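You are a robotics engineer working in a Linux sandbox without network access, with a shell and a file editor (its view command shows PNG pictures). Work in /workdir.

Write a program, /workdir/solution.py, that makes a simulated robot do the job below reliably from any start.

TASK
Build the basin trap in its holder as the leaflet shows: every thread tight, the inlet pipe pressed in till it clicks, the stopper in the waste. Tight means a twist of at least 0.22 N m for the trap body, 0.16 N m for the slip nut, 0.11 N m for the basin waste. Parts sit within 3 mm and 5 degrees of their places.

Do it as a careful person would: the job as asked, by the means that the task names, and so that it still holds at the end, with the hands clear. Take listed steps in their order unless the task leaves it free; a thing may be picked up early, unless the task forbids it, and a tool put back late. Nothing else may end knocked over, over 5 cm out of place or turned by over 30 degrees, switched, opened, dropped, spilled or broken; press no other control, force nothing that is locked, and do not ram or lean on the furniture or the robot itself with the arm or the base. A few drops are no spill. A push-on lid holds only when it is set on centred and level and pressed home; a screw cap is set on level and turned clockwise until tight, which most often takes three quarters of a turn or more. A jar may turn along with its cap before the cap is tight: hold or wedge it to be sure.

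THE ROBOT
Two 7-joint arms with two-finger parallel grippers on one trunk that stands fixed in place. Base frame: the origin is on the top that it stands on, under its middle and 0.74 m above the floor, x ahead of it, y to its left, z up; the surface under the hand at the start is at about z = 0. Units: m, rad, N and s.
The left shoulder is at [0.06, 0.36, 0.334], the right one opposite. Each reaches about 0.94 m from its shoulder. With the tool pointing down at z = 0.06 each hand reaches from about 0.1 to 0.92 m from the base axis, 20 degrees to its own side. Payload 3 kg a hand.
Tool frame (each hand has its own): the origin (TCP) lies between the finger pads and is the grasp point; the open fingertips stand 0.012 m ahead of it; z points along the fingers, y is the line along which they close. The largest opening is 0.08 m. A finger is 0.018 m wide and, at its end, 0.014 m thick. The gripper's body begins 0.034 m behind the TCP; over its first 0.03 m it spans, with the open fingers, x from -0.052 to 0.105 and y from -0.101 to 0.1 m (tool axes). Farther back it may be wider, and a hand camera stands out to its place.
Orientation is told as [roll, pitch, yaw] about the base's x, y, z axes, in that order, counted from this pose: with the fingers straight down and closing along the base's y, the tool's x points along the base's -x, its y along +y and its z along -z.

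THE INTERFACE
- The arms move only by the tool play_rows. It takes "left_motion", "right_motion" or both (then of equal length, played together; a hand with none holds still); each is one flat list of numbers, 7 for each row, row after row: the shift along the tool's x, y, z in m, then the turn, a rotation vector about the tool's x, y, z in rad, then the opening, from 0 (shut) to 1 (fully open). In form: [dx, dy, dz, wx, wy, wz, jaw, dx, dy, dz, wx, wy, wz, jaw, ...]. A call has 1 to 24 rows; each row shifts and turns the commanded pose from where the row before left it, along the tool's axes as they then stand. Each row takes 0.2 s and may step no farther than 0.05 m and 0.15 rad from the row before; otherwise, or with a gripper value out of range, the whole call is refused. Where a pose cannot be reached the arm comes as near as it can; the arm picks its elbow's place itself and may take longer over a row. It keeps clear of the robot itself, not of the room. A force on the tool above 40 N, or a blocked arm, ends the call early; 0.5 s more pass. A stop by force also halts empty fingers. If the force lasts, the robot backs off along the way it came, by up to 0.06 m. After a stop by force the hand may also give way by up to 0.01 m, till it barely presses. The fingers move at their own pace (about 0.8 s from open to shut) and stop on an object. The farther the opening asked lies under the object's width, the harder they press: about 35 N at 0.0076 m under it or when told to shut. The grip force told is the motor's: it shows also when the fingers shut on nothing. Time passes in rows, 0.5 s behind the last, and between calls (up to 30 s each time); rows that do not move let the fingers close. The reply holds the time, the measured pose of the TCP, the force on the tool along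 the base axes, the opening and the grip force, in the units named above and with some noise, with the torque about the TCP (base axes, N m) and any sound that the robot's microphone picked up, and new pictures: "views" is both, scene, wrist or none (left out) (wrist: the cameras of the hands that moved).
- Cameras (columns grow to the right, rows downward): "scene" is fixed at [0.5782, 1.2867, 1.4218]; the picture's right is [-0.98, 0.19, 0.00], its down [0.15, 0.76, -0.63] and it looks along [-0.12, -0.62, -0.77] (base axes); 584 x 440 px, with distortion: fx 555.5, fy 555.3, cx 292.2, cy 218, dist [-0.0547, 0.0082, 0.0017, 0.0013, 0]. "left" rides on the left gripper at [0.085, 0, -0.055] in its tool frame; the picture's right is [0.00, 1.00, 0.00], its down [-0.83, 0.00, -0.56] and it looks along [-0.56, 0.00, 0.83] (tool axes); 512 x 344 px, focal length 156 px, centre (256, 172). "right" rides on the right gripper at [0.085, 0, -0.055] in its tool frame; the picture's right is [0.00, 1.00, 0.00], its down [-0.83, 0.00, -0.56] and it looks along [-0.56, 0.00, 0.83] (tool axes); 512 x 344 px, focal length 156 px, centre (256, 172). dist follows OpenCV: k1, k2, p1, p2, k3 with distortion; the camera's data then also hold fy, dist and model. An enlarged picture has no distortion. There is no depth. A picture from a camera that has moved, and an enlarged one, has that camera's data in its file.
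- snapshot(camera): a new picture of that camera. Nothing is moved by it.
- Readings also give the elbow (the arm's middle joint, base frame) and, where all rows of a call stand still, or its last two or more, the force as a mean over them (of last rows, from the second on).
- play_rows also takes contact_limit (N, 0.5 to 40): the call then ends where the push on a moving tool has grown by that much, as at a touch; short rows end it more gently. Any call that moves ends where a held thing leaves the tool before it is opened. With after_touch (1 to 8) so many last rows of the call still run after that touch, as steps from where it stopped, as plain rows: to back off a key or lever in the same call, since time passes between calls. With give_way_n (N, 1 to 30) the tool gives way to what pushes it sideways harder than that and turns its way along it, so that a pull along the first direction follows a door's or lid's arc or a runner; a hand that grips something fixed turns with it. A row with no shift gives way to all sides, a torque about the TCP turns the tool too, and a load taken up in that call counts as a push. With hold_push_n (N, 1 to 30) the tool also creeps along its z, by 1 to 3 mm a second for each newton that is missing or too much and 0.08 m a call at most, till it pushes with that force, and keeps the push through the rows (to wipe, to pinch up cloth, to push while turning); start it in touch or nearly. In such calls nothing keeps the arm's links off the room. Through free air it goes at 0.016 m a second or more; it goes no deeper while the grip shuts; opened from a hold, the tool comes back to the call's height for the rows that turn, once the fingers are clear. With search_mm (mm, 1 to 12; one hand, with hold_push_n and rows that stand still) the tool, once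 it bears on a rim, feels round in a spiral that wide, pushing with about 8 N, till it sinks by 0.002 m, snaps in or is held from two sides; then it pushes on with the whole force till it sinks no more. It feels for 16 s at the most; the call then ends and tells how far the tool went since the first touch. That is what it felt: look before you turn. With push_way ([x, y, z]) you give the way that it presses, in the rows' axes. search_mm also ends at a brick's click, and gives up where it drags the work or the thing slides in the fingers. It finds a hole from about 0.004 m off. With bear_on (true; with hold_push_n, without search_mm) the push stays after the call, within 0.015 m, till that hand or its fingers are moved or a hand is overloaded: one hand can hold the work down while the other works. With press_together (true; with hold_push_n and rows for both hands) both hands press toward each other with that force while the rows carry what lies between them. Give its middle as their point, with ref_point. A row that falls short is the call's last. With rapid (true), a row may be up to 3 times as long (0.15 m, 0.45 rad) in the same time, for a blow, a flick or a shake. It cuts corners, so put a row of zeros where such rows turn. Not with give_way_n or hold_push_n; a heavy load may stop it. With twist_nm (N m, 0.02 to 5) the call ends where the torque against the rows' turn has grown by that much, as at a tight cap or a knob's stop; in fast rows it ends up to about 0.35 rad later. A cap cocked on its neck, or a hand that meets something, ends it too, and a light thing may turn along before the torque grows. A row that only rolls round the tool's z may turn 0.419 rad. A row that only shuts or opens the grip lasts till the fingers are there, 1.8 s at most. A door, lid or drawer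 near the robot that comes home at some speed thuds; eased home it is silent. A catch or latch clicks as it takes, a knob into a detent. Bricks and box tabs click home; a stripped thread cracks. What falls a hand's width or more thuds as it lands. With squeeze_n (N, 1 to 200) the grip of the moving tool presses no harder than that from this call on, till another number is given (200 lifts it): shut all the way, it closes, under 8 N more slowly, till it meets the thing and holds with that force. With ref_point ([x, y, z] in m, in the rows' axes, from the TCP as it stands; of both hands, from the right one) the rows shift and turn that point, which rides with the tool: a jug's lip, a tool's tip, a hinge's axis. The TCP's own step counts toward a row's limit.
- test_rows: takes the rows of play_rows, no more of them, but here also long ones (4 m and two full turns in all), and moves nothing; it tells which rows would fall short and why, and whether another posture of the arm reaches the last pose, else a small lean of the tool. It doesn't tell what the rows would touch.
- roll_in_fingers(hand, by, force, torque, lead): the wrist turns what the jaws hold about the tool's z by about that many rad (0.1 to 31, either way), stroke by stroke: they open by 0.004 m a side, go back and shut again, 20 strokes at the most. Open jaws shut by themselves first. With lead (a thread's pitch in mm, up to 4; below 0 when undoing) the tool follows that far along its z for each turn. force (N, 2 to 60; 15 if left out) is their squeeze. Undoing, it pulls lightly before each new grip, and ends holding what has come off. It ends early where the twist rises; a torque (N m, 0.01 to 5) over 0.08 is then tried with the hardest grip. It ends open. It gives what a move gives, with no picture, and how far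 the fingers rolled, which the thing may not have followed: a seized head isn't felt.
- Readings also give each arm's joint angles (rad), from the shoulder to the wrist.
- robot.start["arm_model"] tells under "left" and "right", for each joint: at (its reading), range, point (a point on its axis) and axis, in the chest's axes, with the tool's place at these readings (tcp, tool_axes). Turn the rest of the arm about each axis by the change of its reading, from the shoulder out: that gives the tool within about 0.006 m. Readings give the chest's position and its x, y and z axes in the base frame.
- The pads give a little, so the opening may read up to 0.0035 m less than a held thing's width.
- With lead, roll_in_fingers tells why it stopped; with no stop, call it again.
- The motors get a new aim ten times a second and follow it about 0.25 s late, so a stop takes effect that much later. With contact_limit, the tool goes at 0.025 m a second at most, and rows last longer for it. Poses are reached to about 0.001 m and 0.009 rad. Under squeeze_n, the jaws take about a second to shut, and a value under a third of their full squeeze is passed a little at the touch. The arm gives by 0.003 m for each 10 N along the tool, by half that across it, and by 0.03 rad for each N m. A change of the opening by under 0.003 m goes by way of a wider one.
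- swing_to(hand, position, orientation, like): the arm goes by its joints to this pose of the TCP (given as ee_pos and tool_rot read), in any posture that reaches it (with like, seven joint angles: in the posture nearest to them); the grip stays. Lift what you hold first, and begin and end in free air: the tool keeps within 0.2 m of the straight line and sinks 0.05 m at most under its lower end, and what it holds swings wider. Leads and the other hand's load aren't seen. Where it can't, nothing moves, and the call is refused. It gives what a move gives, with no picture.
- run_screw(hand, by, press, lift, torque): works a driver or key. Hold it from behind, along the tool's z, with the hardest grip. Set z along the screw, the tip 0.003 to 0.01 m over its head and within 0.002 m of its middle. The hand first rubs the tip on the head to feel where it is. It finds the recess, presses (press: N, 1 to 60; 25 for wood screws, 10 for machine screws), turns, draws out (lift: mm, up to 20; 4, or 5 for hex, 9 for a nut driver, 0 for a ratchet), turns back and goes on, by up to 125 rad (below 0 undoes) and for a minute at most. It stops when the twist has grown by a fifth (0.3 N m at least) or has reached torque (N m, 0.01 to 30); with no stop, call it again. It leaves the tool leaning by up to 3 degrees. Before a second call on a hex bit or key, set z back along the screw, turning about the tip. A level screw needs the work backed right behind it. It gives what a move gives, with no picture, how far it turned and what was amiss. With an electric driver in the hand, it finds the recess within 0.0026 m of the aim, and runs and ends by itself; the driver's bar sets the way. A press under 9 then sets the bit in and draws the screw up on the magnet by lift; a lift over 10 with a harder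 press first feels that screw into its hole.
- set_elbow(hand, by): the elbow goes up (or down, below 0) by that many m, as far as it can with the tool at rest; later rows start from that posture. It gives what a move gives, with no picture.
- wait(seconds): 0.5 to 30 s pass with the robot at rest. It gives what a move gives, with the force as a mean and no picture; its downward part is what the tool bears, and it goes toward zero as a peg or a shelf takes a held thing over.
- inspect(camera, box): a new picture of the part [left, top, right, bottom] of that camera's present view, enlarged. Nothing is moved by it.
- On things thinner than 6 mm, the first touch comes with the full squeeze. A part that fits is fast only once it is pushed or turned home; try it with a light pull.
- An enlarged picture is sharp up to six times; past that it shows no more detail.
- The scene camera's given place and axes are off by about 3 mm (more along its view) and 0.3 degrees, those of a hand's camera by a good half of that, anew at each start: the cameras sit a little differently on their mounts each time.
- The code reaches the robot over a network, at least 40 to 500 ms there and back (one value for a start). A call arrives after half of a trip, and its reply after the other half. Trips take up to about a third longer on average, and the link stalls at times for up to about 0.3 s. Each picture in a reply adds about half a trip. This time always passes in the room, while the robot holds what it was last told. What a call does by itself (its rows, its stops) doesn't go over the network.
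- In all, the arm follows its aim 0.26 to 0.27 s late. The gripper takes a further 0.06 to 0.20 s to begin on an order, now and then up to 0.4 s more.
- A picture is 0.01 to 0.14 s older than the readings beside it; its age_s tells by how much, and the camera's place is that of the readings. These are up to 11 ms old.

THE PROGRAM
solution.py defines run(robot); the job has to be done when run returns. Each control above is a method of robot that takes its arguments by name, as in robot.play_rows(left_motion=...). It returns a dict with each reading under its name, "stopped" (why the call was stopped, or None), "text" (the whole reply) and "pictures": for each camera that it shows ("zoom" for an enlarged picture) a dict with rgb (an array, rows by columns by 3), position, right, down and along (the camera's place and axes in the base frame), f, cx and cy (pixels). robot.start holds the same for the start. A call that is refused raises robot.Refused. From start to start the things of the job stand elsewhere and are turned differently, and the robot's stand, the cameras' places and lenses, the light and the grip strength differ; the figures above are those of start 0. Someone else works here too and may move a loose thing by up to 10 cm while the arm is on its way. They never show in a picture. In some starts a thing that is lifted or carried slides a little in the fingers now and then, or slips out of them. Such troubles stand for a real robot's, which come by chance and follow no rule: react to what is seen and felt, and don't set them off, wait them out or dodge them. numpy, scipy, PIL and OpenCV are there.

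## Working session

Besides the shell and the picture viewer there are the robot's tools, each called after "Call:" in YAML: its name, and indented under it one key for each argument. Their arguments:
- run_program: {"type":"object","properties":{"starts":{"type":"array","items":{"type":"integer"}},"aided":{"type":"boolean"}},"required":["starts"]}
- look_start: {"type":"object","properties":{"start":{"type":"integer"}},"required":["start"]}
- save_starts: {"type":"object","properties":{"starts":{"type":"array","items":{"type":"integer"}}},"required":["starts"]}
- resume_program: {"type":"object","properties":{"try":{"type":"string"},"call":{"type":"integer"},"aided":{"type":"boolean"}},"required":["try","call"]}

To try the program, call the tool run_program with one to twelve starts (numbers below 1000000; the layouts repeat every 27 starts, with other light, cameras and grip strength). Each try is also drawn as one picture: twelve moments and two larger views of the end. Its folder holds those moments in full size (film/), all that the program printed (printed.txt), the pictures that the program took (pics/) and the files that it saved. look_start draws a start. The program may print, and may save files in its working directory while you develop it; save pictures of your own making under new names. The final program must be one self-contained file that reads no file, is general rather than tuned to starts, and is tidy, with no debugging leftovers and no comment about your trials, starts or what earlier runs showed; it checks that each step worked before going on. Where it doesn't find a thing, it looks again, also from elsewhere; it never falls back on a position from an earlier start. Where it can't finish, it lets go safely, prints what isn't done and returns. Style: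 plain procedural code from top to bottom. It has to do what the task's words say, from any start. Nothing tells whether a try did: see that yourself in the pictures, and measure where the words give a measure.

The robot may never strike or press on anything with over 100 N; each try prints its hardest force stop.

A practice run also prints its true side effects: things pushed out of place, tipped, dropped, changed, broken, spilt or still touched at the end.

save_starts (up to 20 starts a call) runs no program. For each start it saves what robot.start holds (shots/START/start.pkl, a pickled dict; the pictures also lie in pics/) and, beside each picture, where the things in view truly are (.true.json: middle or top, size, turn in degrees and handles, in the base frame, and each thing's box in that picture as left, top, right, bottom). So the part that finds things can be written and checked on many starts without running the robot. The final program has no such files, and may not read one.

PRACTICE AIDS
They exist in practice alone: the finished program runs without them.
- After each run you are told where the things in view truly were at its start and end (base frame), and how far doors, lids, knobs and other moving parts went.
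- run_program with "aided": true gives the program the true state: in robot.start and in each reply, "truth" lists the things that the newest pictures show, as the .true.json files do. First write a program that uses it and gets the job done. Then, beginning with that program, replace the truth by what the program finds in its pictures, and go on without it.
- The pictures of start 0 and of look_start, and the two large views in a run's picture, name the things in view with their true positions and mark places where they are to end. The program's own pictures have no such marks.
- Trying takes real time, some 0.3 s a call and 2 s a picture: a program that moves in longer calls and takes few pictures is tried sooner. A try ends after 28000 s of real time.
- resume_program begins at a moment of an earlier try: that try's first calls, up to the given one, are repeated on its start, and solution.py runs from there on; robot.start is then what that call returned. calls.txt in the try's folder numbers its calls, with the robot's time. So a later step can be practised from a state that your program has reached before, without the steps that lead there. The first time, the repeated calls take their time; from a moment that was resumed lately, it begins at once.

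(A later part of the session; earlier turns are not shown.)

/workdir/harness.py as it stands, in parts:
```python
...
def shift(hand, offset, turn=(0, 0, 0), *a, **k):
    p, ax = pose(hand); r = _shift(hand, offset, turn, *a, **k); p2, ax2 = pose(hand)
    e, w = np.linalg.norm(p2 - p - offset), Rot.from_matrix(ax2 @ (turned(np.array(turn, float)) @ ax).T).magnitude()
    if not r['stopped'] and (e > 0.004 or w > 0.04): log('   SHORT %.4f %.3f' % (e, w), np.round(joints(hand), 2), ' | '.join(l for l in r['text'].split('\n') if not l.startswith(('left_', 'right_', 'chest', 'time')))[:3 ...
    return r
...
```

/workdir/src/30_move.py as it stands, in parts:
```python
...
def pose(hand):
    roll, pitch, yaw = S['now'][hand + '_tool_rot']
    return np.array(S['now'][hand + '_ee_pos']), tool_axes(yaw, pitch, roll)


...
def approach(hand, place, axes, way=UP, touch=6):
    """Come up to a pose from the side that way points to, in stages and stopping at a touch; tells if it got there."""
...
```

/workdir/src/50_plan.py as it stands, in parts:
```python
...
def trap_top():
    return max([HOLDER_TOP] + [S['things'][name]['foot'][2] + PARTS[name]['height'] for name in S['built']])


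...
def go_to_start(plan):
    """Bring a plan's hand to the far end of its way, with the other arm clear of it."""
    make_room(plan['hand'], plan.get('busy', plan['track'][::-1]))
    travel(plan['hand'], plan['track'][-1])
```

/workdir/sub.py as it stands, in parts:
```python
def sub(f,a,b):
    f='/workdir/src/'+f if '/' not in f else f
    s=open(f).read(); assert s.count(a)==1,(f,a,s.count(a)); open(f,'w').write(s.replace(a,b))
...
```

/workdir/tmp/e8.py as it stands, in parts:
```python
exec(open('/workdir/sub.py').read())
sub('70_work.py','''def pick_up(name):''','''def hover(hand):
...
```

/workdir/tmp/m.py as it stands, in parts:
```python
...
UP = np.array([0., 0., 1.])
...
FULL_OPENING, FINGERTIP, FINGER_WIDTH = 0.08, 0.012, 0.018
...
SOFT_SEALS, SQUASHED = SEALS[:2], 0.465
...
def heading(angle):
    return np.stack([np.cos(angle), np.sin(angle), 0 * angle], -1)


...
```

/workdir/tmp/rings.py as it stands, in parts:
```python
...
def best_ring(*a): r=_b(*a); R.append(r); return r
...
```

```bash
cd /workdir && cat src/60_look.py
```

```text
# ---------------------------------------------------------------- looking round

SURVEY_POSES = {'left': ([0.42, 0.42, 0.45], -np.pi / 2), 'right': ([0.36, -0.16, 0.45], np.pi / 2)}
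SURVEY_BOXES = ([86, 0, 266, 121], [246, 0, 426, 121], [86, 105, 266, 226], [246, 105, 426, 226])
LOOKOUTS = np.array([(x, y, 0) for x in (0.25, 0.55) for y in (-0.15, 0.15, 0.45)])


def wide_chart(hand):
    return table_map([snapshot(hand)] + [enlarge(hand, box) for box in SURVEY_BOXES])


def find_furniture(charts):
    """Find the leaflet, the holder, the table's edges and the board; tells whether the first two are plain to see."""
    S['solids']['leaflet'], leaflet_score = find_leaflet(charts)
    for chart in charts:
        mask_solids(chart)
    S['holder'], holder_score = find_slab(charts, 'pale', HOLDER_PLATE)
    if leaflet_score < 0.2 or holder_score < 0.5:
        return False
    S['table'] = find_table(charts)
    S['solids']['wall'] = -S['table'][:1]
    for chart in charts:
        mask_solids(chart)
    find_board(charts)
    return True


def find_board(charts):
    board, score = find_slab(charts, 'wood', BOARD)
    if score > 0.3:
        S['board'] = board


def survey():
    """Raise both hands and find everything on the table from there; look again from the side if need be."""
    call('play_rows', **{hand + '_motion': [0, 0, (pose(hand)[0][2] - 0.44) / 6, 0, 0, 0, 1] * 6 for hand in HANDS})
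    charts = []
    for aside in ([0, 0, 0], [0.08, -0.1, 0]):
        for hand, (place, yaw) in SURVEY_POSES.items():
            glide(hand, np.add(place, aside), tool_axes(yaw), stride=0.045)
        charts += [wide_chart(hand) for hand in HANDS]
        if find_furniture(charts):
            break
    else:
        raise Trouble('the holder or the leaflet is not to be seen')
    find_parts(charts, list(STEPS))
    for name in STEPS:
        if name not in S['things']:
            search(name, charts=charts)


def chart_over(spot):
    """A chart of the table round a spot, in a list that is empty if no hand can get above it."""
    for offset in [0 * UP, *(0.1 * heading(YAWS[::6]))]:
        plans = [plan for hand in HANDS
                 for plan in plan_column(hand, spot * [1, 1, 0] + offset + 0.33 * UP, 0, tool_axes(YAWS[::2]), 0.08)]
        if plans:
            break
    else:
        return []
    for plan in plans:
        plan['cost'] += 0.3 * (plan['hand'] != S['hand']) + S['random'].uniform(0, 0.3)
    plan = cheapest(plans, 'a place to look from')
    go_to_start(plan)
    hand, around = plan['hand'], spot * [1, 1, 0] + 0.16 * heading(YAWS)
    chart = table_map([snapshot(hand), close_up(hand, around)])
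    mask_solids(chart)
    return [chart]


def find_fallen(chart, name):
    """Look closely, from where the chart was just made, at each patch that may be the part in any pose."""
    hand, part, best = chart['views'][0]['hand'], PARTS[name], GOOD_FIT
    for middle in stray_patches(chart, name):
        view = close_up(hand, middle + (np.hypot(part['radius'], part['height'] / 2) + 0.03) * heading(YAWS))
        foot, axes, quality = fit_fallen(view, name, middle, 0.02)
        if quality > best:
            S['things'][name], best = dict(foot=foot, axes=axes), quality
            S['fallen'].add(name)
            if name == 'trap body':
                best_turn([view], name, outlet_lines, np.pi)
        if best > SURE_FIT:
            return


def search(name, near=None, charts=()):
    """Look for a part from above: twice round where it was last known, then all over the table."""
    charts = list(charts)
    spots = list(LOOKOUTS) if near is None else [near, near, *sorted(LOOKOUTS, key=lambda s: np.linalg.norm(s - near))]
    for spot in spots:
        for chart in chart_over(spot):
            charts = charts[-3:] + [chart]
            if name in SEALS:
                find_board(charts)
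            if name in S['fallen']:
                find_fallen(chart, name)
            if name not in S['things']:
                find_parts(charts, [name])
            if name not in S['things'] and name not in S['fallen']:
                find_fallen(chart, name)
        if name in S['things']:
            return


def calibrate(hand):
    """Learn from three views of the holder how the hand's camera sits, and where this arm finds the socket."""
    middle, views = np.append(S['holder'][:2], 0), []
    for height in (0.062, 0.1, 0.15):
        plans = plan_column(hand, middle + height * UP, 0.01, tool_axes(YAWS), FULL_OPENING)
        for _ in range(3):
            if plans:
                plan = nearest_plan(plans, 'the holder')
                go_to_start(plan)
                views.append(close_up(hand, middle + 0.065 * heading(YAWS)))
                plans = [one for one in plans if one['axes'][:, 1] @ plan['axes'][:, 1] < 0.3]
        if len(views) >= 3:
            foot, axes, error, quality = fit(views, 'holder', middle, turned(S['holder'][2] * UP),
                                             [0.004, 0.004, 0, 0, 0, 0.03, 0] + [0.003] * 3 + [0.004] * 3,
                                             (24, 16, 10, 6, 4, 3, 3))
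            if quality > GOOD_FIT:
                S['holder'], S['mount error'][hand] = np.append(foot[:2], bearing(axes[:, 0])), error
                S['socket'][hand] = foot
                return
    raise Trouble('the %s camera cannot measure the holder' % hand)


def measure_on_table(hand, name):
    """Measure a part from just above it; tells whether it is there."""
    thing, fallen = S['things'][name], name in S['fallen']
    view = close_up(hand, cage(name, thing['foot'], thing['axes'], 0.03 if name == 'trap body' or fallen else 0.012))
    foot, axes = seek([view], name, thing['foot'], thing['axes'], (0.01, 0.01, 0))[0], thing['axes']
    if fallen:
        foot, axes, quality = fit_fallen(view, name, foot + axes[:, 2] * PARTS[name]['height'] / 2, 0.02,
                                         [(foot, axes), (thing['foot'], axes)])
        thing.update(foot=foot, axes=axes)
        if stands_level(name):
            foot, axes = np.append(foot[:2], rest_height(name, foot[None])), turned(bearing(axes[:, 0]) * UP)
    if stands_level(name):
        thing['foot'], thing['axes'], _, quality = fit([view], name, foot, axes, STANDING)
    if name == 'trap body' and quality > GOOD_FIT:
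        best_turn([view], name, outlet_lines, np.pi)
    return quality > GOOD_FIT


def held_pose(hand):
    """The held part, with its pose brought up to date."""
    (tcp, tool), thing = pose(hand), S['things'][S['held']]
    thing['foot'], thing['axes'] = tcp + tool @ S['hold'][0], tool @ S['hold'][1]
    return thing


def measure_hold(hand, view):
    """Measure how the held part sits in the fingers; if it is not where it was, see where it has slid to."""
    name, thing, (tcp, tool) = S['held'], held_pose(hand), pose(hand)
    pivot = thing['foot'] + thing['axes'][:, 2] * PARTS[name]['height'] / 2 if name in SEALS else tcp
    swings = [turned(lean * tool[:, 1]) for lean in sorted(0.07 * np.arange(-6, 7), key=abs)]
    guesses = [(pivot + swing @ (thing['foot'] - pivot), swing @ thing['axes']) for swing in swings]
    spread = [0.0006, 0.0015, 0.002, 0.015, 0.03, 0, 0.02 if name in SOFT_SEALS else 0.007]
    best = fit_or_seek(view, name, guesses, (0.001, 0.001, 0.012), spread, (pivot, tool), tilt_cost=1.0)
    if best[3] > GOOD_FIT - 0.1:
        thing['foot'], thing['axes'] = best[:2]
        if name == 'trap cup':
            best_turn([view], name, hex_lines, np.pi / 6)
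        if name == 'trap body':
            best_turn([view], name, outlet_lines, 0.3)
        S['hold'] = tool.T @ (thing['foot'] - tcp), tool.T @ thing['axes']


def measure_mouth(hand, view):
    """The middle of the trap's top, and whether the view shows enough of the topmost part to bear it out."""
    if not S['built']:
        return S['socket'][hand] + trap_top() * UP, True
    name = max(S['built'], key=lambda one: STEPS[one]['seat'] + PARTS[one]['height'])
    thing = S['things'][name]
    foot, axes, _, quality = fit_or_seek(view, name, [(thing['foot'], thing['axes'])], (0.003, 0.003, 0),
                                         [0.0015, 0.0015, 0.0005, 0.01, 0.01, 0, 0.007])
    seen = quality > GOOD_FIT - 0.1 and len(seen_lines(view, name, foot, axes)[0]) > 70
    if seen:
        thing['foot'], thing['axes'] = np.append(foot[:2], STEPS[name]['seat']), axes
    return np.append((thing['foot'] + thing['axes'][:, 2] * PARTS[name]['height'])[:2], trap_top()), seen


def measure_on_trap(hand, name):
    """How far above its seat a part stands on the trap, on its highest side; None if it is not to be seen there."""
    thing, seat = S['things'][name], STEPS[name]['seat']
    axes, foot = turned(bearing(thing['axes'][:, 0]) * UP), np.append(thing['foot'][:2], seat + 0.003)
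    view = close_up(hand, cage(name, foot, axes, 0.03 if name == 'trap body' else 0.012))
    guesses = [(seek([view], name, foot, axes, (0.002, 0.002, 0.007))[0], axes), (foot + 0.009 * UP, axes)]
    guesses += [(foot + 0.003 * UP, turned(tilt * way) @ axes) for tilt in (0.15, 0.3) for way in heading(YAWS[::3])]
    foot, axes, _, quality = fit_or_seek(view, name, guesses, (0.005, 0.005, 0.006),
                                         [0.001, 0.001, 0.002, 0.03, 0.03, 0, 0.004])
    if quality < GOOD_FIT - 0.1:
        return None
    thing['foot'], thing['axes'] = np.append(foot[:2], max(foot[2], seat)), axes
    if name == 'trap body':
        best_turn([view], name, outlet_lines, np.pi)
    return foot[2] - seat + PARTS[name]['radius'] * np.hypot(*axes[:2, 2])


def ring_high_side(hand, name, rim, doubt):
    """Look at a ring on the trap: None if it is down beyond the doubt, else the way to its highest point, and how far.

    It may hang on its rim, or be hooked steeply on the top of the trap.
    A neck seal that is part of the way down its pipe counts as down, for the slip nut takes it along.
    """
    seat, top = (np.append(rim[:2], height) for height in (STEPS[name]['seat'], trap_top()))
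    view = close_up(hand, np.vstack([cage(name, foot, np.eye(3), 0.008) for foot in (seat, top + 0.006 * UP)]))
    colour, inner, outer = likeness(view, name), PARTS[name]['outline'][:, 0].min(), PARTS[name]['radius']
    down = best_ring(view, name, colour, [
        (seat + aside + height * UP, 0, 0) for aside in [0 * UP, *(0.001 * heading(YAWS[::4]))]
        for height in ((0, 0.002, 0.005) if name == 'neck seal' else (0,))])[0]
    hanging, (foot, angle, tilt) = best_ring(view, name, colour, [
        (rim + (RIMS[name][1] - radius * np.cos(tilt)) * heading(angle) - radius * np.sin(tilt) * UP, angle, tilt)
        for angle in YAWS for tilt in (0.05, 0.2, 0.32, 0.45) for radius in (inner, outer)])
    if max(down, hanging) < 0.6:
        hooked, steep = best_ring(view, name, colour, [
            (top + outer * (height * UP - aside * heading(angle)), angle, tilt) for angle in YAWS
            for tilt in np.arange(0.1, 1.4, 0.12) for aside in np.arange(0, 0.8, 0.15)
            for height in np.arange(-0.45, 0.4, 0.15)])
        if hooked > max(down + 0.15, hanging + 0.15, 0.55):
            hanging, (foot, angle, tilt) = hooked, steep
    if max(down, hanging) < 0.45:
        raise Missing('the %s is not on the trap' % name)
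    return None if down > hanging + doubt else (heading(angle), (foot - rim) @ heading(angle) + outer * np.cos(tilt))
```

```bash
cd /workdir && cat src/70_work.py
```

```text
# ---------------------------------------------------------------- the steps

def holds(hand):
    """Whether the shut fingers have something between them."""
    return S['jaw'][hand] == 0 and S['now'][hand + '_opening'] > 0.005


def grips_rightly(hand, name):
    return abs(S['now'][hand + '_opening'] - STEPS[name]['width']) < 0.004


def check_grip(hand):
    if not holds(hand):
        raise Missing('the %s slipped from the fingers' % S['held'])
    if S['ready'] and not grips_rightly(hand, S['held']):
        S['ready'] = False
        raise Trouble('the %s has slid in the fingers' % S['held'])


def take_hold(hand, name, ready=True):
    """Note how a part that has just been gripped sits in the fingers, and whether it can go on the trap like that."""
    (tcp, tool), thing, part = pose(hand), S['things'][name], PARTS[name]
    foot, axes = tool.T @ (thing['foot'] - tcp), tool.T @ thing['axes']
    squared = turned(np.cross(axes[:, 2], unit(axes[:, 2] * [1, 0, 1])))
    foot, axes = squared @ foot, squared @ axes
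    if name in SOFT_SEALS:
        axes = np.column_stack([np.cross([0, 1, 0], axes[:, 2]), [0, SQUASHED, 0], axes[:, 2]])
    S['held'], S['hold'], S['ready'] = name, (foot, axes), ready
    S['fallen'].discard(name)
    heights = np.linspace(min(part['height'] / 2, 0.6 * part['radius']), part['height'], 4)
    balls = [(height * UP, part['radius']) for height in heights]
    balls += [(np.array([0.04, 0, OUTLET_HEIGHT]), 0.025)] * (name == 'trap body')
    S['load'][hand] = [[*(foot + axes @ middle), radius] for middle, radius in balls]


def let_go(hand, opening):
    S['held'], S['load'][hand] = None, ()
    set_opening(hand, opening)


def rise_to(hand, height):
    if pose(hand)[0][2] < height:
        shift(hand, (height - pose(hand)[0][2]) * UP)


def hover(hand):
    """Bring the empty hand above the trap."""
    above = np.append(S['holder'][:2], trap_top() + 0.04)
    if np.linalg.norm((pose(hand)[0] - above)[:2]) > 0.06:
        go_to_start(nearest_plan(plan_column(hand, above, 0, tool_axes(YAWS), FULL_OPENING), 'the trap'))
    rise_to(hand, above[2])


def pick_up(name):
    """Take a part from the table and lift it; look for it anew if it is no longer where it was."""
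    for _ in range(7):
        if name not in S['things']:
            search(name, S['last seen'].get(name))
        if name not in S['things']:
            raise Trouble('the %s is nowhere to be seen' % name)
        thing, S['last seen'][name] = S['things'][name], S['things'][name]['foot']
        plan, planned = plan_grasp(name), dict(thing)
        S['hand'] = hand = plan['hand']
        go_to_start(plan)
        set_opening(hand, plan['opening'])
        if not measure_on_table(hand, name):
            del S['things'][name]
            continue
        moved, turn = thing['foot'] - planned['foot'], thing['axes'].T @ planned['axes']
        if (np.linalg.norm(moved) > 0.008 or turn[2, 2] < 0.99 or stands_level(name) != plan['level']
                or name == 'trap body' and plan['level'] and turn[0, 0] < 0.8):
            continue
        place, above = thing['foot'] + plan['offset'], pose(hand)[0] + moved
        if approach(hand, place, plan['axes'], plan['way']) or np.linalg.norm(pose(hand)[0] - place) < 0.003:
            set_opening(hand, 0, squeeze_n=STEPS[name]['squeeze'])
            if holds(hand) and (plan['aside'] or grips_rightly(hand, name)):
                take_hold(hand, name, not plan['aside'])
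                glide(hand, above + 0.01 * UP)
                return check_grip(hand)
            set_opening(hand, plan['opening'])
        bar(place, plan['axes'])
        S['fallen'].add(name)
        glide(hand, above)
    raise Trouble('the %s cannot be gripped' % name)


def set_down(hand):
    """Set the held part on a free spot of the table, and draw the open hand up."""
    name, S['ready'] = S['held'], False
    S['fallen'].add(name)
    line_up(hand, True)
    plan = plan_set_down(hand)
    go_to_start(plan)
    check_grip(hand)
    above = pose(hand)[0]
    line_up(hand, True)
    place = plan['foot'] + (0 if plan['gap'] else 0.004) * UP - plan['axes'] @ S['hold'][0]
    if not approach(hand, place, plan['axes']) and pose(hand)[0][2] > place[2] + 0.015:
        bar(place, plan['axes'])
        glide(hand, above)
        raise Trouble('the %s is stopped above the table' % name)
    if not plan['gap']:
        push_down(hand, 2)
    thing = held_pose(hand)
    if plan['tilt'] < PARTS[name]['tipping']:
        thing.update(foot=thing['foot'] * [1, 1, 0], axes=turned(bearing(thing['axes'][:, 0]) * UP))
    let_go(hand, plan['opening'])
    rise_to(hand, above[2])


def line_up(hand, free, also=()):
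    """Look at the held part and the other points given; gives the nearest tool axes that set it on, and the view."""
    name, thing = S['held'], held_pose(hand)
    view = close_up(hand, np.vstack([cage(name, thing['foot'], thing['axes'], 0.006 if len(also) else 0.02), *also]))
    measure_hold(hand, view)
    choices = placing_axes(name, S['hold'], free)
    return choices[np.argmax(choices[:, :, 1] @ pose(hand)[1][:, 1])], view


def bring_over_trap(hand, name):
    """Carry the held part over the trap and line it up; gives the middle of the trap's top and the tool's axes."""
    if name in ('trap cup', 'trap body'):
        line_up(hand, False)
    free = False
    plans = plan_over_trap(hand, name, S['hold'][0], placing_axes(name, S['hold']))
    if not plans and name == 'trap body':
        plans, free = plan_over_trap(hand, name, S['hold'][0], placing_axes(name, S['hold'], free=True)), True
    go_to_start(nearest_plan(plans, 'the trap'))
    for attempt in range(4):
        check_grip(hand)
        axes, view = line_up(hand, free, np.append(S['holder'][:2], trap_top()) + 0.03 * heading(YAWS))
        mouth, seen = measure_mouth(hand, view)
        turn = Rot.from_matrix(axes @ pose(hand)[1].T).magnitude()
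        if turn < 0.06 and held_pose(hand)['foot'][2] > trap_top() + 0.012 and (seen or attempt > 1):
            break
        glide(hand, mouth + 0.025 * UP - axes @ (S['hold'][0] + [0 if seen else 0.025, 0, 0]), axes)
    return mouth, axes


def insert(hand, name):
    """Set the held part down on the trap, feeling round for the way in if it catches."""
    mouth, axes = bring_over_trap(hand, name)
    place, rest, searches = mouth + 0.002 * UP - axes @ S['hold'][0], STEPS[name]['rest'], 0
    if approach(hand, place, axes):
        settle(hand, place, 0.0007)
    for _ in range(10):
        check_grip(hand)
        height = held_pose(hand)['foot'][2]
        if height > rest + 0.005:
            shift(hand, (rest + 0.003 - height) * UP, stride=0.005, contact_limit=5)
        push_down(hand, 10 if name == 'inlet pipe' and height < rest + 0.006 else 4)
        reached = held_pose(hand)['foot'][2]
        if reached < rest + (0.004 if not STEPS[name]['twist'] else 0.0028 if searches else 0.0018):
            return check_grip(hand)
        if height - reached < 0.001:
            if searches == 2:
                break
            push_down(hand, 8, search_mm=3)
            searches += 1
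    raise Trouble('the %s does not go in' % name)


def drop_ring(hand, name):
    """Let the held ring go just above the trap, as well centred as the arm can."""
    mouth, axes = bring_over_trap(hand, name)
    place = mouth - axes @ S['hold'][0]
    place[2] = max(place[2], mouth[2] + finger_depth(axes)) + 0.0012
    if not approach(hand, place, axes, touch=4):
        if pose(hand)[0][2] > place[2] + 0.005:
            raise Trouble('the %s is stopped above the trap' % name)
        place[2] = max(place[2], pose(hand)[0][2] + 0.0015)
    settle(hand, place, 0.0004)
    check_grip(hand)
    let_go(hand, 2 * PARTS[name]['radius'] + 0.004)
    set_opening(hand, wide_opening(name))
    S['things'][name].update(foot=np.append(mouth[:2], STEPS[name]['seat']), axes=np.eye(3))


def seat_ring(hand, name):
    """See that a ring is down; one that hangs on the rim is pressed level and wiped off it with shut fingers."""
    height, _, press_at, wipe = RIMS[name]
    rim = np.append(S['things'][name]['foot'][:2], height)
    for attempt in range(5):
        hover(hand)
        glide(hand, np.append(rim[:2], trap_top() + 0.04), tool_axes(tool_angles(pose(hand)[1])[2]))
        hanging = ring_high_side(hand, name, rim, 0.08 - 0.03 * attempt)
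        if hanging is None:
            return
        side, reach = hanging
        place = rim + min(press_at, reach + 0.007) * side + (FINGERTIP + 0.009) * UP
        axes, skip = tool_axes(bearing(side) + np.array([0, np.pi])), S['built'] + ['holder', 'outlet']
        plan = nearest_plan(plan_column(hand, place, trap_top() + 0.04 - place[2], axes, 0, skip), 'the rim')
        set_opening(hand, 0, squeeze_n=10)
        go_to_start(plan)
        approach(hand, place, plan['axes'], touch=3)
        push_down(hand, 2)
        play(hand, [[*(plan['axes'].T @ side * wipe / 10), 0, 0, 0]] * 10, hold_push_n=2)
        hover(hand)
        set_opening(hand, 0.06)
    raise Trouble('the %s hangs on the rim' % name)


def look_at_trap(hand, name):
    """Draw the open hand up and tell how far above its seat a part stands."""
    hover(hand)
    height = measure_on_trap(hand, name)
    if height is None:
        shift(hand, 0 * UP, np.copysign(0.9, wrist_turn(hand)) * UP)
        height = measure_on_trap(hand, name)
    if height is None:
        raise Missing('the %s is not on the trap' % name)
    return height


def reach_round(hand, name, plan=None):
    """Bring the open fingers down round a part that stands on the trap."""
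    thing, grip = S['things'][name], STEPS[name]['grip']
    if plan is None:
        plan = nearest_plan(plan_over_trap(hand, name, grip * UP, tool_axes(YAWS)), 'the trap')
        make_room(hand, plan['track'])
    travel(hand, inverse(hand, np.append(thing['foot'][:2], trap_top() + 0.04), plan['axes'], plan['track'][0])[0][0])
    set_opening(hand, wide_opening(name))
    look_at_trap(hand, name)
    if not approach(hand, thing['foot'] + grip * thing['axes'][:, 2], plan['axes']):
        raise Trouble('the fingers do not get round the ' + name)


def take_off(hand, name):
    """Grip the part that the fingers are round; if a light pull lifts it off the trap, it is held as if picked up."""
    thing = S['things'][name]
    set_opening(hand, 0, squeeze_n=STEPS[name]['squeeze'])
    if holds(hand) and not shift(hand, 0.008 * UP, stride=0.002, contact_limit=2)['stopped']:
        thing['foot'] = pose(hand)[0] - STEPS[name]['grip'] * thing['axes'][:, 2]
        S['built'].remove(name)
        take_hold(hand, name)


def roll(hand, angle, twist):
    """Turn what the fingers are round, following its thread; gives how far they rolled and what stopped them."""
    reply = call('roll_in_fingers', hand=hand, by=angle, force=25, torque=twist,
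                 lead=float(np.sign(angle)) * THREAD_PITCH * 1000)
    S['jaw'][hand] = min(reply[hand + '_opening'] / FULL_OPENING, 1)
    return reply.get('fingers rolled', 0), reply['stopped']


def screw_in(hand, name):
    """Turn a part that stands on its thread till it is tight; one that binds early is taken off to be set on anew."""
    step, rolled, tight = STEPS[name], 0, False
    if not S['held']:
        reach_round(hand, name)
    S['held'], S['load'][hand] = None, ()
    axis, run = pose(hand)[0][:2], 2 * np.pi * (step['rest'] - step['seat']) / THREAD_PITCH
    while not tight and rolled < (run + 1 if name == 'basin waste' else 2 * run):
        angle, stopped = roll(hand, run / 2 if rolled else 1.5, step['twist'])
        rolled, tight = rolled + max(angle, 1), 'torque asked' in str(stopped)
        if stopped and not tight:
            raise Trouble('the %s cannot be turned on: %s' % (name, stopped))
        if abs(joints(hand)[2]) > 0.5:
            call('set_elbow', hand=hand, by=0.2)
        yaw = tool_angles(pose(hand)[1])[2] + (0 if tight else wrist_turn(hand))
        glide(hand, np.append(axis, pose(hand)[0][2]), tool_axes(yaw))
    set_opening(hand, wide_opening(name))
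    if not tight and name == 'basin waste':
        rise_to(hand, trap_top() + 0.04)
        hand, tight = tighten_waste(), True
    if not tight:
        raise Trouble('the %s does not come tight' % name)
    if look_at_trap(hand, name) > (0.0045 if rolled > 0.7 * run and name != 'basin waste' else 0.003):
        reach_round(hand, name)
        roll(hand, -rolled - 3, 1.0)
        take_off(hand, name)
        raise Trouble('the %s does not run down its thread' % name)


def tighten_waste():
    """The inlet pipe would turn along, so one hand holds it from the side while the other tightens the waste."""
    plan = plan_steadying()
    side, hand, helper = plan['side'], plan['turn']['hand'], plan['side']['hand']
    S['hand'], tight = hand, False
    go_to_start(side)
    set_opening(helper, side['opening'])
    back, inward = pose(helper)[0], side['axes'][:, 2]
    try:
        if not approach(helper, forward(helper, side['track'][0])[0][0], side['axes'], -inward):
            raise Trouble('the %s hand does not get round the inlet pipe' % helper)
        set_opening(helper, 0, squeeze_n=25)
        if abs(S['now'][helper + '_opening'] - STEPS['dip pipe']['width']) > 0.004:
            raise Trouble('the %s hand has not got the inlet pipe' % helper)
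        reach_round(hand, 'basin waste', plan['turn'])
        place = pose(hand)[0]
        for _ in range(20):
            glide(hand, place, turned(STROKE / 2 * UP) @ plan['turn']['axes'])
            set_opening(hand, 0, squeeze_n=25)
            reply = play(hand, [[0, 0, 0, 0, 0, STROKE / 22]] * 22, twist_nm=STEPS['basin waste']['twist'])
            tight = reply['stopped'] and 'torque grew' in reply['stopped']
            set_opening(hand, STEPS['basin waste']['width'] + 0.012)
            if tight:
                break
    finally:
        set_opening(hand, FULL_OPENING)
        rise_to(hand, trap_top() + 0.04)
        set_opening(helper, side['opening'])
        glide(helper, back)
    if not tight:
        raise Trouble('the basin waste does not come tight')
    return hand


def put_on(hand, name):
    """Bring the held part to the trap; the inlet pipe is pressed till it clicks, a threaded part stays in the hand."""
    S['sounds'] = ''
    (drop_ring if name in SEALS else insert)(hand, name)
    for force in (10, 16, 22):
        if name == 'inlet pipe' and 'snap' not in S['sounds']:
            push_down(hand, force, rows=10)
    if S['held']:
        held_pose(hand)
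        if not STEPS[name]['twist'] or pose(hand)[1][2, 2] > -0.999:
            let_go(hand, wide_opening(name))
    S['built'].append(name)


def secure(hand, name):
    """Check a part that is on the trap and do what it still needs; one that is not down is taken off again."""
    step = STEPS[name]
    if name in SEALS:
        return seat_ring(hand, name)
    if not S['held']:
        home = look_at_trap(hand, name) < step['rest'] - step['seat'] + 0.003
        if name == 'inlet pipe':
            home = 'snap' in S['sounds']
        if not home or step['twist'] and name in S['fallen']:
            reach_round(hand, name)
            take_off(hand, name)
            raise Trouble('the %s is not home' % name)
    if step['twist']:
        screw_in(hand, name)


def back_off(name, missing):
    """After a mishap, draw the hand up with what it still holds, and note where the part may be.

    One that was lost over the trap, or last seen there and nowhere since, is looked for on the trap.
    """
    hand, socket = S['hand'], np.append(S['holder'][:2], 0)
    slipped = S['held'] and (missing or not holds(hand))
    if slipped:
        S['held'], S['last seen'][name] = None, held_pose(hand)['foot'] * [1, 1, 0]
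    over_trap = name in S['last seen'] and np.linalg.norm(S['last seen'][name] - socket) < 0.02
    if over_trap and (slipped or name not in S['things']):
        S['things'][name], missing = dict(foot=socket + STEPS[name]['rest'] * UP, axes=np.eye(3)), False
        S['built'].append(name)
        S['fallen'].add(name)
    if not S['held']:
        let_go(hand, max(wide_opening(name), S['now'][hand + '_opening']))
    if np.linalg.norm((pose(hand)[0] - socket)[:2]) < 0.06:
        rise_to(hand, trap_top() + (0.03 + STEPS[name]['grip'] if S['held'] else 0.04))
    if missing and name in S['built']:
        S['built'].remove(name)
        S['last seen'][name] = socket
    if not S['held'] and name not in S['built']:
        S['things'].pop(name, None)
        S['fallen'].add(name)


def build_in(name):
    """Do one step of the leaflet, going on from wherever a mishap leaves it."""
    S['barred'] = []
    for _ in range(12):
        try:
            if name not in S['built']:
                if not S['held']:
                    pick_up(name)
                if not S['ready']:
                    set_down(S['hand'])
                    continue
                put_on(S['hand'], name)
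            secure(S['hand'], name)
            S['things'][name]['foot'][2] = STEPS[name]['seat']
            return
        except Trouble as trouble:
            print('Trying again:', trouble)
            back_off(name, isinstance(trouble, Missing))
    raise Trouble('the %s could not be built in' % name)


def give_up(hand):
    """Let go of a part that is still held: on a free spot, or failing that on whatever lies under it."""
    try:
        set_down(hand)
    except (Trouble, S['robot'].Refused) as trouble:
        print('Letting go where the hand is:', trouble)
        if holds(hand):
            S['held'], height = None, held_pose(hand)['foot'][2]
            shift(hand, -height * UP, contact_limit=4)
        let_go(hand, FULL_OPENING)


def begin(robot):
    S.clear()
    S.update(robot=robot, now=robot.start, sounds='', random=np.random.default_rng(0), hand='right', held=None,
             arm={hand: load_arm(robot.start, hand) for hand in HANDS}, jaw=dict.fromkeys(HANDS, 1.0),
             load=dict.fromkeys(HANDS, ()), lens={}, balance={}, socket={}, solids={}, things={}, built=[],
             fallen=set(), barred=[], ready=False, holder=None, board=None, table=None)
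    S['mount error'], S['last seen'] = dict.fromkeys(HANDS, np.zeros(6)), {}
    for hand in HANDS:
        view, (tcp, axes) = view_of(hand, robot.start['pictures'][hand]), pose(hand)
        S['lens'][hand] = dict(view, place=axes.T @ (view['place'] - tcp), axes=axes.T @ view['axes'])


def run(robot):
    begin(robot)
    to_do = list(STEPS)
    try:
        survey()
        for hand in HANDS:
            calibrate(hand)
        while to_do:
            build_in(to_do[0])
            print('Done:', to_do.pop(0))
    except (Trouble, robot.Refused) as trouble:
        print('Stopped: %s. Not done: %s.' % (trouble, ', '.join(to_do)))
        if S['held']:
            give_up(S['hand'])
    rise_to(S['hand'], pose(S['hand'])[0][2] + 0.06)
```

```bash
cd /workdir && cat vw.py | head -80; ls runs/042_start29/pics | head; cat harness.py
```

```text
# usage: vw.py run out call[,call..] ; draws the close-ups with the model lines as known after the fit
import sys,pickle,glob
exec(''.join(open(f).read() for f in sorted(glob.glob('/workdir/src/*.py'))))
np.set_printoptions(suppress=True,precision=4,linewidth=200)
def load(run):
    D=pickle.load(open(glob.glob(f'/workdir/runs/{run}*/views.pkl')[0],'rb')); return D
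def select(D,n):
    for k,v,st in D['views']:
        if k==n:
            S.clear(); S.update(pickle.loads(pickle.dumps(st))); S['arm']=D['arm']; S['lens']=D['lens']; S['now']=v['readings']
            return dict(v,rgb=v['rgb'].astype(np.float32))
def draw(v,items,scale=1.25):
    im=cv2.resize(np.clip(v['rgb']*1.2,0,255).astype(np.uint8),None,fx=scale,fy=scale,interpolation=cv2.INTER_CUBIC)
    for (name,foot,axes),col in zip(items,[(255,255,0),(255,0,255),(0,255,255),(0,255,0)]):
        local,_=seen_lines(v,name,foot,axes)
        for p in (project(v,foot+local@axes.T)+.5)*scale-.5: cv2.circle(im,tuple(np.int32(np.round(p))),0,col,1)
    return im
def sheet(ims,out,cols=2):
    h=max(i.shape[0] for i in ims); w=max(i.shape[1] for i in ims); ims=[np.pad(i,((0,h-i.shape[0]),(0,w-i.shape[1]),(0,0))) for i in ims]
    while len(ims)%cols: ims.append(0*ims[0])
    cv2.imwrite(out,np.vstack([np.hstack(ims[i:i+cols]) for i in range(0,len(ims),cols)])[...,::-1])
def state(path):
    S.clear(); S.update(pickle.load(open(glob.glob('/workdir/runs/'+path)[0],'rb')))
def gaps(hand,q,opening,load=()):
    m,r=robot_balls(hand,q,opening,load); m=m[0]; o=other_hand(hand); tm,tr=robot_balls(o,joints(o),.08); out=[]
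    for tag,a,ar,off,b,br in (('stand',m[9:],r[9:],9,STAND_BALLS[:,:3],STAND_BALLS[:,3]),('self',m[19:],r[19:],19,m[:9],r[:9]),('other',m,r,0,tm[0],tr)):
        d=np.linalg.norm(a[:,None]-b[None],axis=-1)-ar[:,None]-br; i,j=np.unravel_index(d.argmin(),d.shape); out.append(f'{tag} {d.min():.3f} ball{i+off}{a[i].round(3)} vs{j}{b[j].round(3)}')
    return ' | '.join(out)
if __name__=='__main__':
    D=load(sys.argv[1])
    if len(sys.argv)==2: print([k for k,_,_ in D['views']]); sys.exit()
    ims=[]
    for n in map(int,sys.argv[2].split(',')):
        v=select(D,n); im=draw(v,[],float(sys.argv[4]) if len(sys.argv)>4 else 1.0); cv2.putText(im,str(n),(4,16),0,.5,(255,255,0),1); ims.append(im)
    sheet(ims,'/workdir/tmp/a.png',int(sys.argv[3]) if len(sys.argv)>3 else 3)
246_zoom.json
246_zoom.png
259_zoom.json
259_zoom.png
272_zoom.json
272_zoom.png
276_left.json
276_left.png
277_zoom.json
277_zoom.png

# ======== dev harness
import pickle, time, os, traceback, json
np.set_printoptions(suppress=True, precision=4, linewidth=220)
H = dict(n=0, log=open('log.txt', 'w'), truth={}, views=[], pics=0)
def log(*a):
    H['log'].write(' '.join(str(x) for x in a) + '\n'); H['log'].flush()
_call = call
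def call(control, **k):
    t0 = time.process_time()
    try:
        r = _call(control, **k)
    except Missing as e:
        H['n'] += 1; r = S['now']; log(H['n'], 't=%.1f' % r['time'], control, 'SLIP', S['held'], r[S['hand'] + '_ee_pos'], r.get('heard')); raise
    except S['robot'].Refused as e:
        log(H['n'], control, 'REFUSED', e, k); raise
    H['n'] += 1
    hand = k.get('hand') or k.get('camera') or ('left' if 'left_motion' in k else 'right' if 'right_motion' in k else S['hand'])
    brief = {a: (round(v, 3) if isinstance(v, float) else v) for a, v in k.items() if a not in ('left_motion', 'right_motion', 'position', 'orientation', 'like', 'hand', 'camera', 'push_way')}
    m = k.get(hand + '_motion')
    extra = ''
    if m: m = np.reshape(m, (-1, 7)); extra = 'x%d d=%s w=%.2f jaw=%.3f' % (len(m), np.round(m[:, :3].sum(0) * 1000, 1), m[:, 5].sum(), m[-1, 6] * .08)
    if r.get('pictures'): H['pics'] += len(r['pictures']); extra += ' pic#%d' % H['pics']
    if 'left_ee_pos' in r:
        extra += ' -> %s op=%.4f F=%s' % (np.array(r[hand + '_ee_pos']), r[hand + '_opening'], r[hand + '_ft_force'])
    log(H['n'], 't=%.1f' % r.get('time', -1), control, hand[0], brief or '', extra, ('STOP ' + r['stopped']) if r.get('stopped') else '', ('HEARD %s' % r['heard']) if r.get('heard') else '', ('rolled %s' % r['fingers rolled']) if 'fingers rolled' in r else '')
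    if 'search_mm' in k or control == 'roll_in_fingers': log('   TEXT', ' | '.join(l for l in r['text'].split('\n') if not l.startswith(('left_', 'right_', 'chest', 'time')))[:400])
    for o in truth_items(r): H['truth'][o['name']] = o
    return r
def truth_items(r):
    t = r.get('truth') or []
    if isinstance(t, dict): t = t.get('things') or [o for v in t.values() for o in (v['things'] if isinstance(v, dict) else v)]
    return [o for o in t if isinstance(o, dict) and 'name' in o]
def true_foot(name):
    o = H['truth'].get(name)
    if not o or 'centre' not in o or 'foot_top_z' not in o: return None
    return np.array([*o['centre'][:2], o['foot_top_z'][0]]) - (name == 'trap body') * 0.0135 * heading(np.radians(o['yaw']))
def versus(name, foot):
    t = true_foot(name)
    return '' if t is None else 'err_mm=%s' % np.round((foot - t) * 1000, 1)
def traced(fname, after):
    f = globals()[fname]
    def g(*a, **k):
        r = f(*a, **k); after(r, *a, **k); return r
    globals()[fname] = g
def after_fit(r, views, name, foot, axes, spread, *a, **k):
    if len(spread) > 2 and not H.get('quiet'): log('   fit', name, 'q=%.2f' % r[3], 'foot', r[0], 'moved', np.round((r[0] - foot) * 1000, 1), 'tilt=%.3f' % np.hypot(*r[1][:2, 2]), versus(name, r[0]), np.round(r[2] * 1000, 1) if name == 'holder' else '')
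traced('fit', after_fit)
def quieted(fname):
    f = globals()[fname]
    def g(*a, **k):
        was = H.get('quiet'); H['quiet'] = True; r = f(*a, **k); H['quiet'] = was; return r
    globals()[fname] = g
quieted('fit_fallen'); quieted('fit_or_seek')
traced('fit_or_seek', lambda r, v, name, guesses, reach, spread, *a, **k: after_fit(r, [v], name, *guesses[0], spread))
_shift = shift
def shift(hand, offset, turn=(0, 0, 0), *a, **k):
    p, ax = pose(hand); r = _shift(hand, offset, turn, *a, **k); p2, ax2 = pose(hand)
    e, w = np.linalg.norm(p2 - p - offset), Rot.from_matrix(ax2 @ (turned(np.array(turn, float)) @ ax).T).magnitude()
    if not r['stopped'] and (e > 0.004 or w > 0.04): log('   SHORT %.4f %.3f' % (e, w), np.round(joints(hand), 2), ' | '.join(l for l in r['text'].split('\n') if not l.startswith(('left_', 'right_', 'chest', 'time')))[:300])
    return r
traced('fit_fallen', lambda r, v, name, *a: log('   fallen', name, 'q=%.2f' % r[2], 'mid', r[0] + r[1][:, 2] * PARTS[name]['height'] / 2, 'axis', np.round(r[1][:, 2], 2), 'TRUE', {k: v for k, v in H['truth'].get(name, {}).items() if k not in ('name', 'box')}))
traced('plan_set_down', lambda p, hand: log('   setdown', p['foot'], 'tilt=%.2f cost=%.2f' % (p['tilt'], p['cost']), 'angles', tool_angles(p['axes'])))
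traced('best_turn', lambda r, v, name, *a: log('   turn', name, 'q=%.2f' % r, 'yaw=%.1f' % np.degrees(bearing(S['things'][name]['axes'][:, 0])), 'true', H['truth'].get(name, {}).get('yaw')))
traced('ring_high_side', lambda r, *a: log('   ring', r and r[0], r and r[1]))
traced('measure_on_trap', lambda r, *a: log('   on_trap', a[1], r))
traced('plan_grasp', lambda p, name: log('   grasp', name, p['hand'], 'cost=%.2f' % p['cost'], 'angles', tool_angles(p['axes']), 'q', np.round(p['track'][0], 2)))
traced('find_parts', lambda r, c, names: [log('   found', n, S['things'][n]['foot'], versus(n, S['things'][n]['foot'])) if n in S['things'] else log('   NOT found', n, true_foot(n)) for n in names])
traced('find_furniture', lambda r, c: log('   furniture', r, S['holder'], S['board'], S['table'], S['balance']))
def keep_view(r, hand, points):
    H['views'].append((H['n'], dict(r, rgb=r['rgb'].astype(np.uint8), readings={k: v for k, v in r['readings'].items() if k not in ('pictures', 'text')}), dump()))
traced('close_up', keep_view)
def dump():
    import copy
    return copy.deepcopy({k: v for k, v in S.items() if k not in ('robot', 'now', 'lens', 'arm')})
def save(tag):
    pickle.dump(dict(dump(), lens=S['lens'], arm=S['arm'], n=H['n']), open('state_%d_%s.pkl' % (H['n'], tag.replace(' ', '_')), 'wb'))
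for _f in ('build_in', 'put_on', 'secure', 'tighten_waste'):
    def wrap_f(fname=_f, f=globals()[_f]):
        def g(*a):
            log('==', fname, *a); save(fname + '_' + (a[-1] if a else '')); return f(*a)
        globals()[fname] = g
    wrap_f()
_print = print
def print(*a):
    log('PRINT', *a)
    if a[0] != 'Done:': _print('[%d]' % H['n'], *a)
_run = run
def run(robot):
    try:
        path = open('/workdir/tmp/resume.txt').read().strip()
        if os.path.exists('/workdir/tmp/exp.py'):
            for o in truth_items(robot.start): H['truth'][o['name']] = o
            exec(open('/workdir/tmp/exp.py').read(), globals()); experiment(robot, path)
        elif not path:
            for o in truth_items(robot.start): H['truth'][o['name']] = o
            _run(robot)
        else:
            S.clear(); S.update(pickle.load(open('/workdir/' + path, 'rb'))); H['n'] = S.pop('n'); S.update(robot=robot, now=robot.start); S.setdefault('fallen', set()); S.setdefault('ready', True)
            if 'left_ee_pos' not in robot.start: call('wait', seconds=0.5)
            if 'tighten_waste' in path: tighten_waste(); look_at_trap(S['hand'], 'basin waste')
            names = list(STEPS); tag = path.rsplit('/', 1)[1][:-4]
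            first = max([i for i, n in enumerate(names) if tag.endswith(n.replace(' ', '_'))] or [10])
            for n in names[first:]: build_in(n); print('Done:', n)
            rise_to(S['hand'], pose(S['hand'])[0][2] + 0.06)
    except Exception:
        log(traceback.format_exc()); _print(traceback.format_exc()[-600:])
    pickle.dump(dict(views=H['views'], arm=S['arm'], lens=S['lens']), open('views.pkl', 'wb'))
    _print('calls', H['n'], 'time', S['now']['time'])
```

```bash
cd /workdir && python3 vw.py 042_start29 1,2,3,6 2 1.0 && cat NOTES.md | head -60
```

```text
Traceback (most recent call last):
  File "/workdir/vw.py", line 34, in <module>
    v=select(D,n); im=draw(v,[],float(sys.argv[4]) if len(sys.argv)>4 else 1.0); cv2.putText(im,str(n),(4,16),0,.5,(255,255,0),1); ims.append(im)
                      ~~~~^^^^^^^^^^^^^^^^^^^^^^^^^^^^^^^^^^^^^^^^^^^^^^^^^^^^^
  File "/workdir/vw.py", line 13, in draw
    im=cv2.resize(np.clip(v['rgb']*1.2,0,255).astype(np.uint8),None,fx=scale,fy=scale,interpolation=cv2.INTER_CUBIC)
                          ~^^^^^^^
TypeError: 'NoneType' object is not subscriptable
```

```bash
cd /workdir && python3 vw.py 042_start29 209,221,233,239 2 1.3
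```

```text
(no output)
```

View /workdir/tmp/a.png

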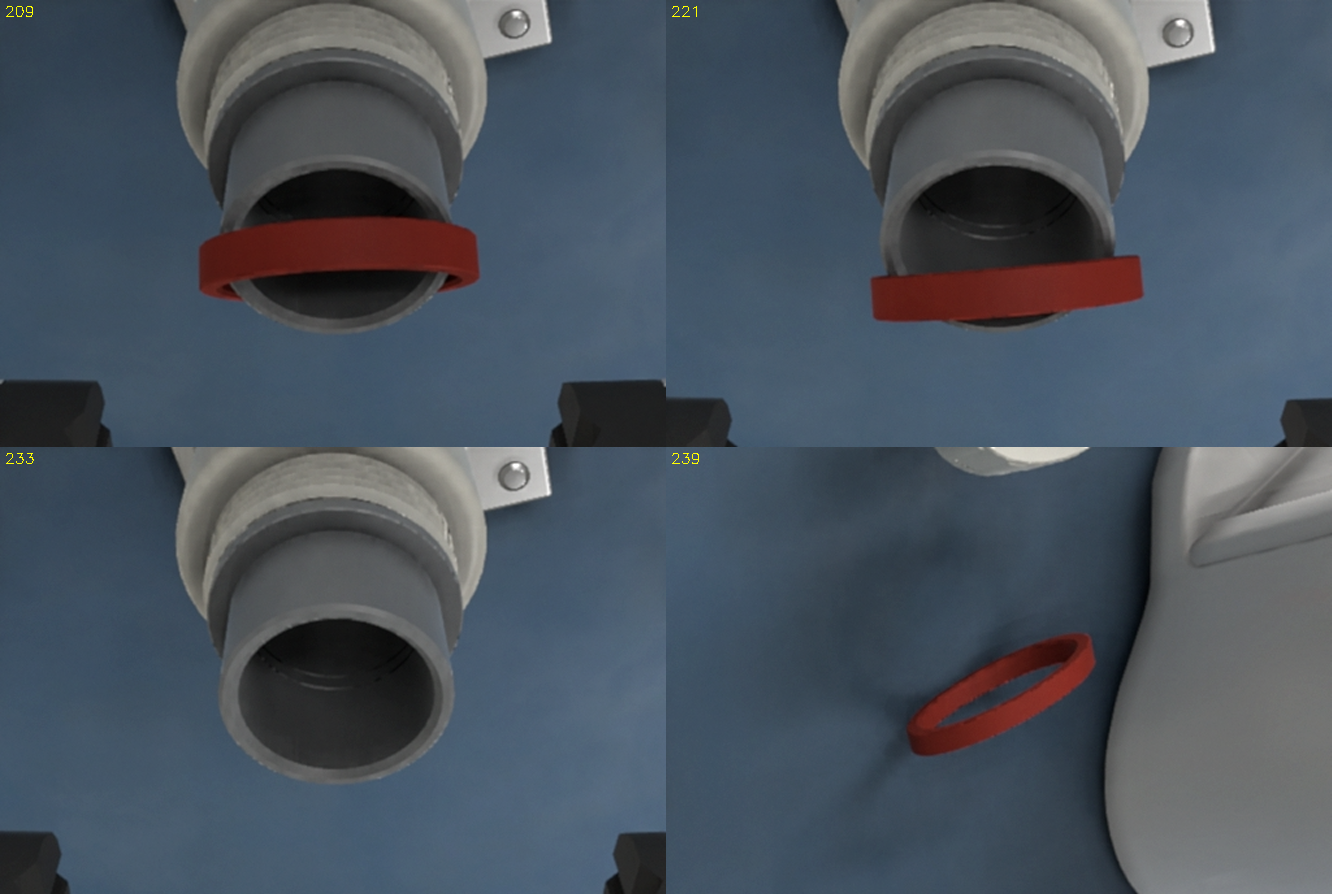

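```bash
cd /workdir && cat mk.sh sub.py && ls runs/041_start29/*.pkl && cp -r src tmp/src_042 && cat > tmp/e9.py <<'EOF'
exec(open('/workdir/sub.py').read())
sub('src/60_look.py', '''    """Look at a ring on the trap: None if it is down beyond the doubt, else the way to its highest point, and how far.
''', '''    """Look at a ring on the trap: None if it is down beyond the doubt, else the way to its high side and its tilt.
''')
sub('src/60_look.py', '''    return None if down > hanging + doubt else (heading(angle), (foot - rim) @ heading(angle) + outer * np.cos(tilt))''',
'''    return None if down > hanging + doubt else (heading(angle), tilt)''')
sub('src/60_look.py', 'hanging, (foot, angle, tilt) = best_ring(', 'hanging, (_, angle, tilt) = best_ring(')
sub('src/60_look.py', 'hanging, (foot, angle, tilt) = hooked, steep', 'hanging, (_, angle, tilt) = hooked, steep')
sub('src/70_work.py', '''    """See that a ring is down; one that hangs on the rim is pressed level and wiped off it with shut fingers."""
''', '''    """See that a ring is down; one that hangs on the rim is pressed level and wiped off it with shut fingers.

    A steep one would slide off under the press, so it is first stroked level from its low side.
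    """
''')
sub('src/70_work.py', '''        side, reach = hanging
        place = rim + min(press_at, reach + 0.007) * side + (FINGERTIP + 0.009) * UP
''', '''        side, tilt = hanging
        place = rim + press_at * side + (FINGERTIP + 0.009) * UP
''')
sub('src/70_work.py', '''        go_to_start(plan)
        approach(hand, place, plan['axes'], touch=3)
''', '''        go_to_start(plan)
        if tilt > 0.5 and name in SOFT_SEALS:
            level, stroke = np.append(place[:2], trap_top() + FINGERTIP + 0.007), (press_at + 0.02) * side
            approach(hand, level - stroke, plan['axes'], touch=3)
            shift(hand, stroke, stride=0.004, contact_limit=5)
        approach(hand, place, plan['axes'], touch=3)
''')
EOF
python3 tmp/e9.py && grep -n "ring_high_side" tmp/rings.py harness.py mock.py
```

```text
#!/bin/bash
# mk.sh [state.pkl] -> dev solution ; mk.sh final -> plain solution
cd /workdir
if [ "$1" = final ]; then cat src/*.py > solution.py; else echo -n "$1" > tmp/resume.txt; cat src/*.py harness.py > solution.py; fi
python3 -c "import ast;ast.parse(open('solution.py').read())"
def sub(f,a,b):
    f='/workdir/src/'+f if '/' not in f else f
    s=open(f).read(); assert s.count(a)==1,(f,a,s.count(a)); open(f,'w').write(s.replace(a,b))
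def between(f,a,b,new):
    f='/workdir/src/'+f if '/' not in f else f
    s=open(f).read(); i=s.index(a); j=s.index(b,i) if b else len(s); open(f,'w').write(s[:i]+new+s[j:])
runs/041_start29/state_100_put_on_cup_seal.pkl
runs/041_start29/state_116_secure_cup_seal.pkl
runs/041_start29/state_119_build_in_trap_body.pkl
runs/041_start29/state_131_put_on_trap_body.pkl
runs/041_start29/state_145_secure_trap_body.pkl
runs/041_start29/state_154_build_in_dip_pipe.pkl
runs/041_start29/state_169_put_on_dip_pipe.pkl
runs/041_start29/state_178_secure_dip_pipe.pkl
runs/041_start29/state_180_build_in_neck_seal.pkl
runs/041_start29/state_192_put_on_neck_seal.pkl
runs/041_start29/state_206_secure_neck_seal.pkl
runs/041_start29/state_41_build_in_trap_cup.pkl
runs/041_start29/state_52_put_on_trap_cup.pkl
runs/041_start29/state_61_secure_trap_cup.pkl
runs/041_start29/state_63_build_in_hair_catcher.pkl
runs/041_start29/state_78_put_on_hair_catcher.pkl
runs/041_start29/state_87_secure_hair_catcher.pkl
runs/041_start29/state_89_build_in_cup_seal.pkl
runs/041_start29/views.pkl
tmp/rings.py:14:            try: r=ring_high_side(hand,name,rim,0.08)
harness.py:65:traced('ring_high_side', lambda r, *a: log('   ring', r and r[0], r and r[1]))
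mock.py:53:def ring_high_side(*a): return None
```

```bash
cd /workdir && python3 - <<'EOF'
exec(open('/workdir/sub.py').read())
sub('70_work.py', '''            level, stroke = np.append(place[:2], trap_top() + FINGERTIP + 0.007), (press_at + 0.02) * side
            approach(hand, level - stroke, plan['axes'], touch=3)
            shift(hand, stroke, stride=0.004, contact_limit=5)
''', '''            stroke = (press_at + 0.02) * side
            shift(hand, -stroke)
            shift(hand, (trap_top() + FINGERTIP + 0.007 - pose(hand)[0][2]) * UP, contact_limit=3)
            shift(hand, stroke, stride=0.004, contact_limit=5)
''')
EOF
./mk.sh runs/041_start29/state_206_secure_neck_seal.pkl
```

```text
(no output)
```

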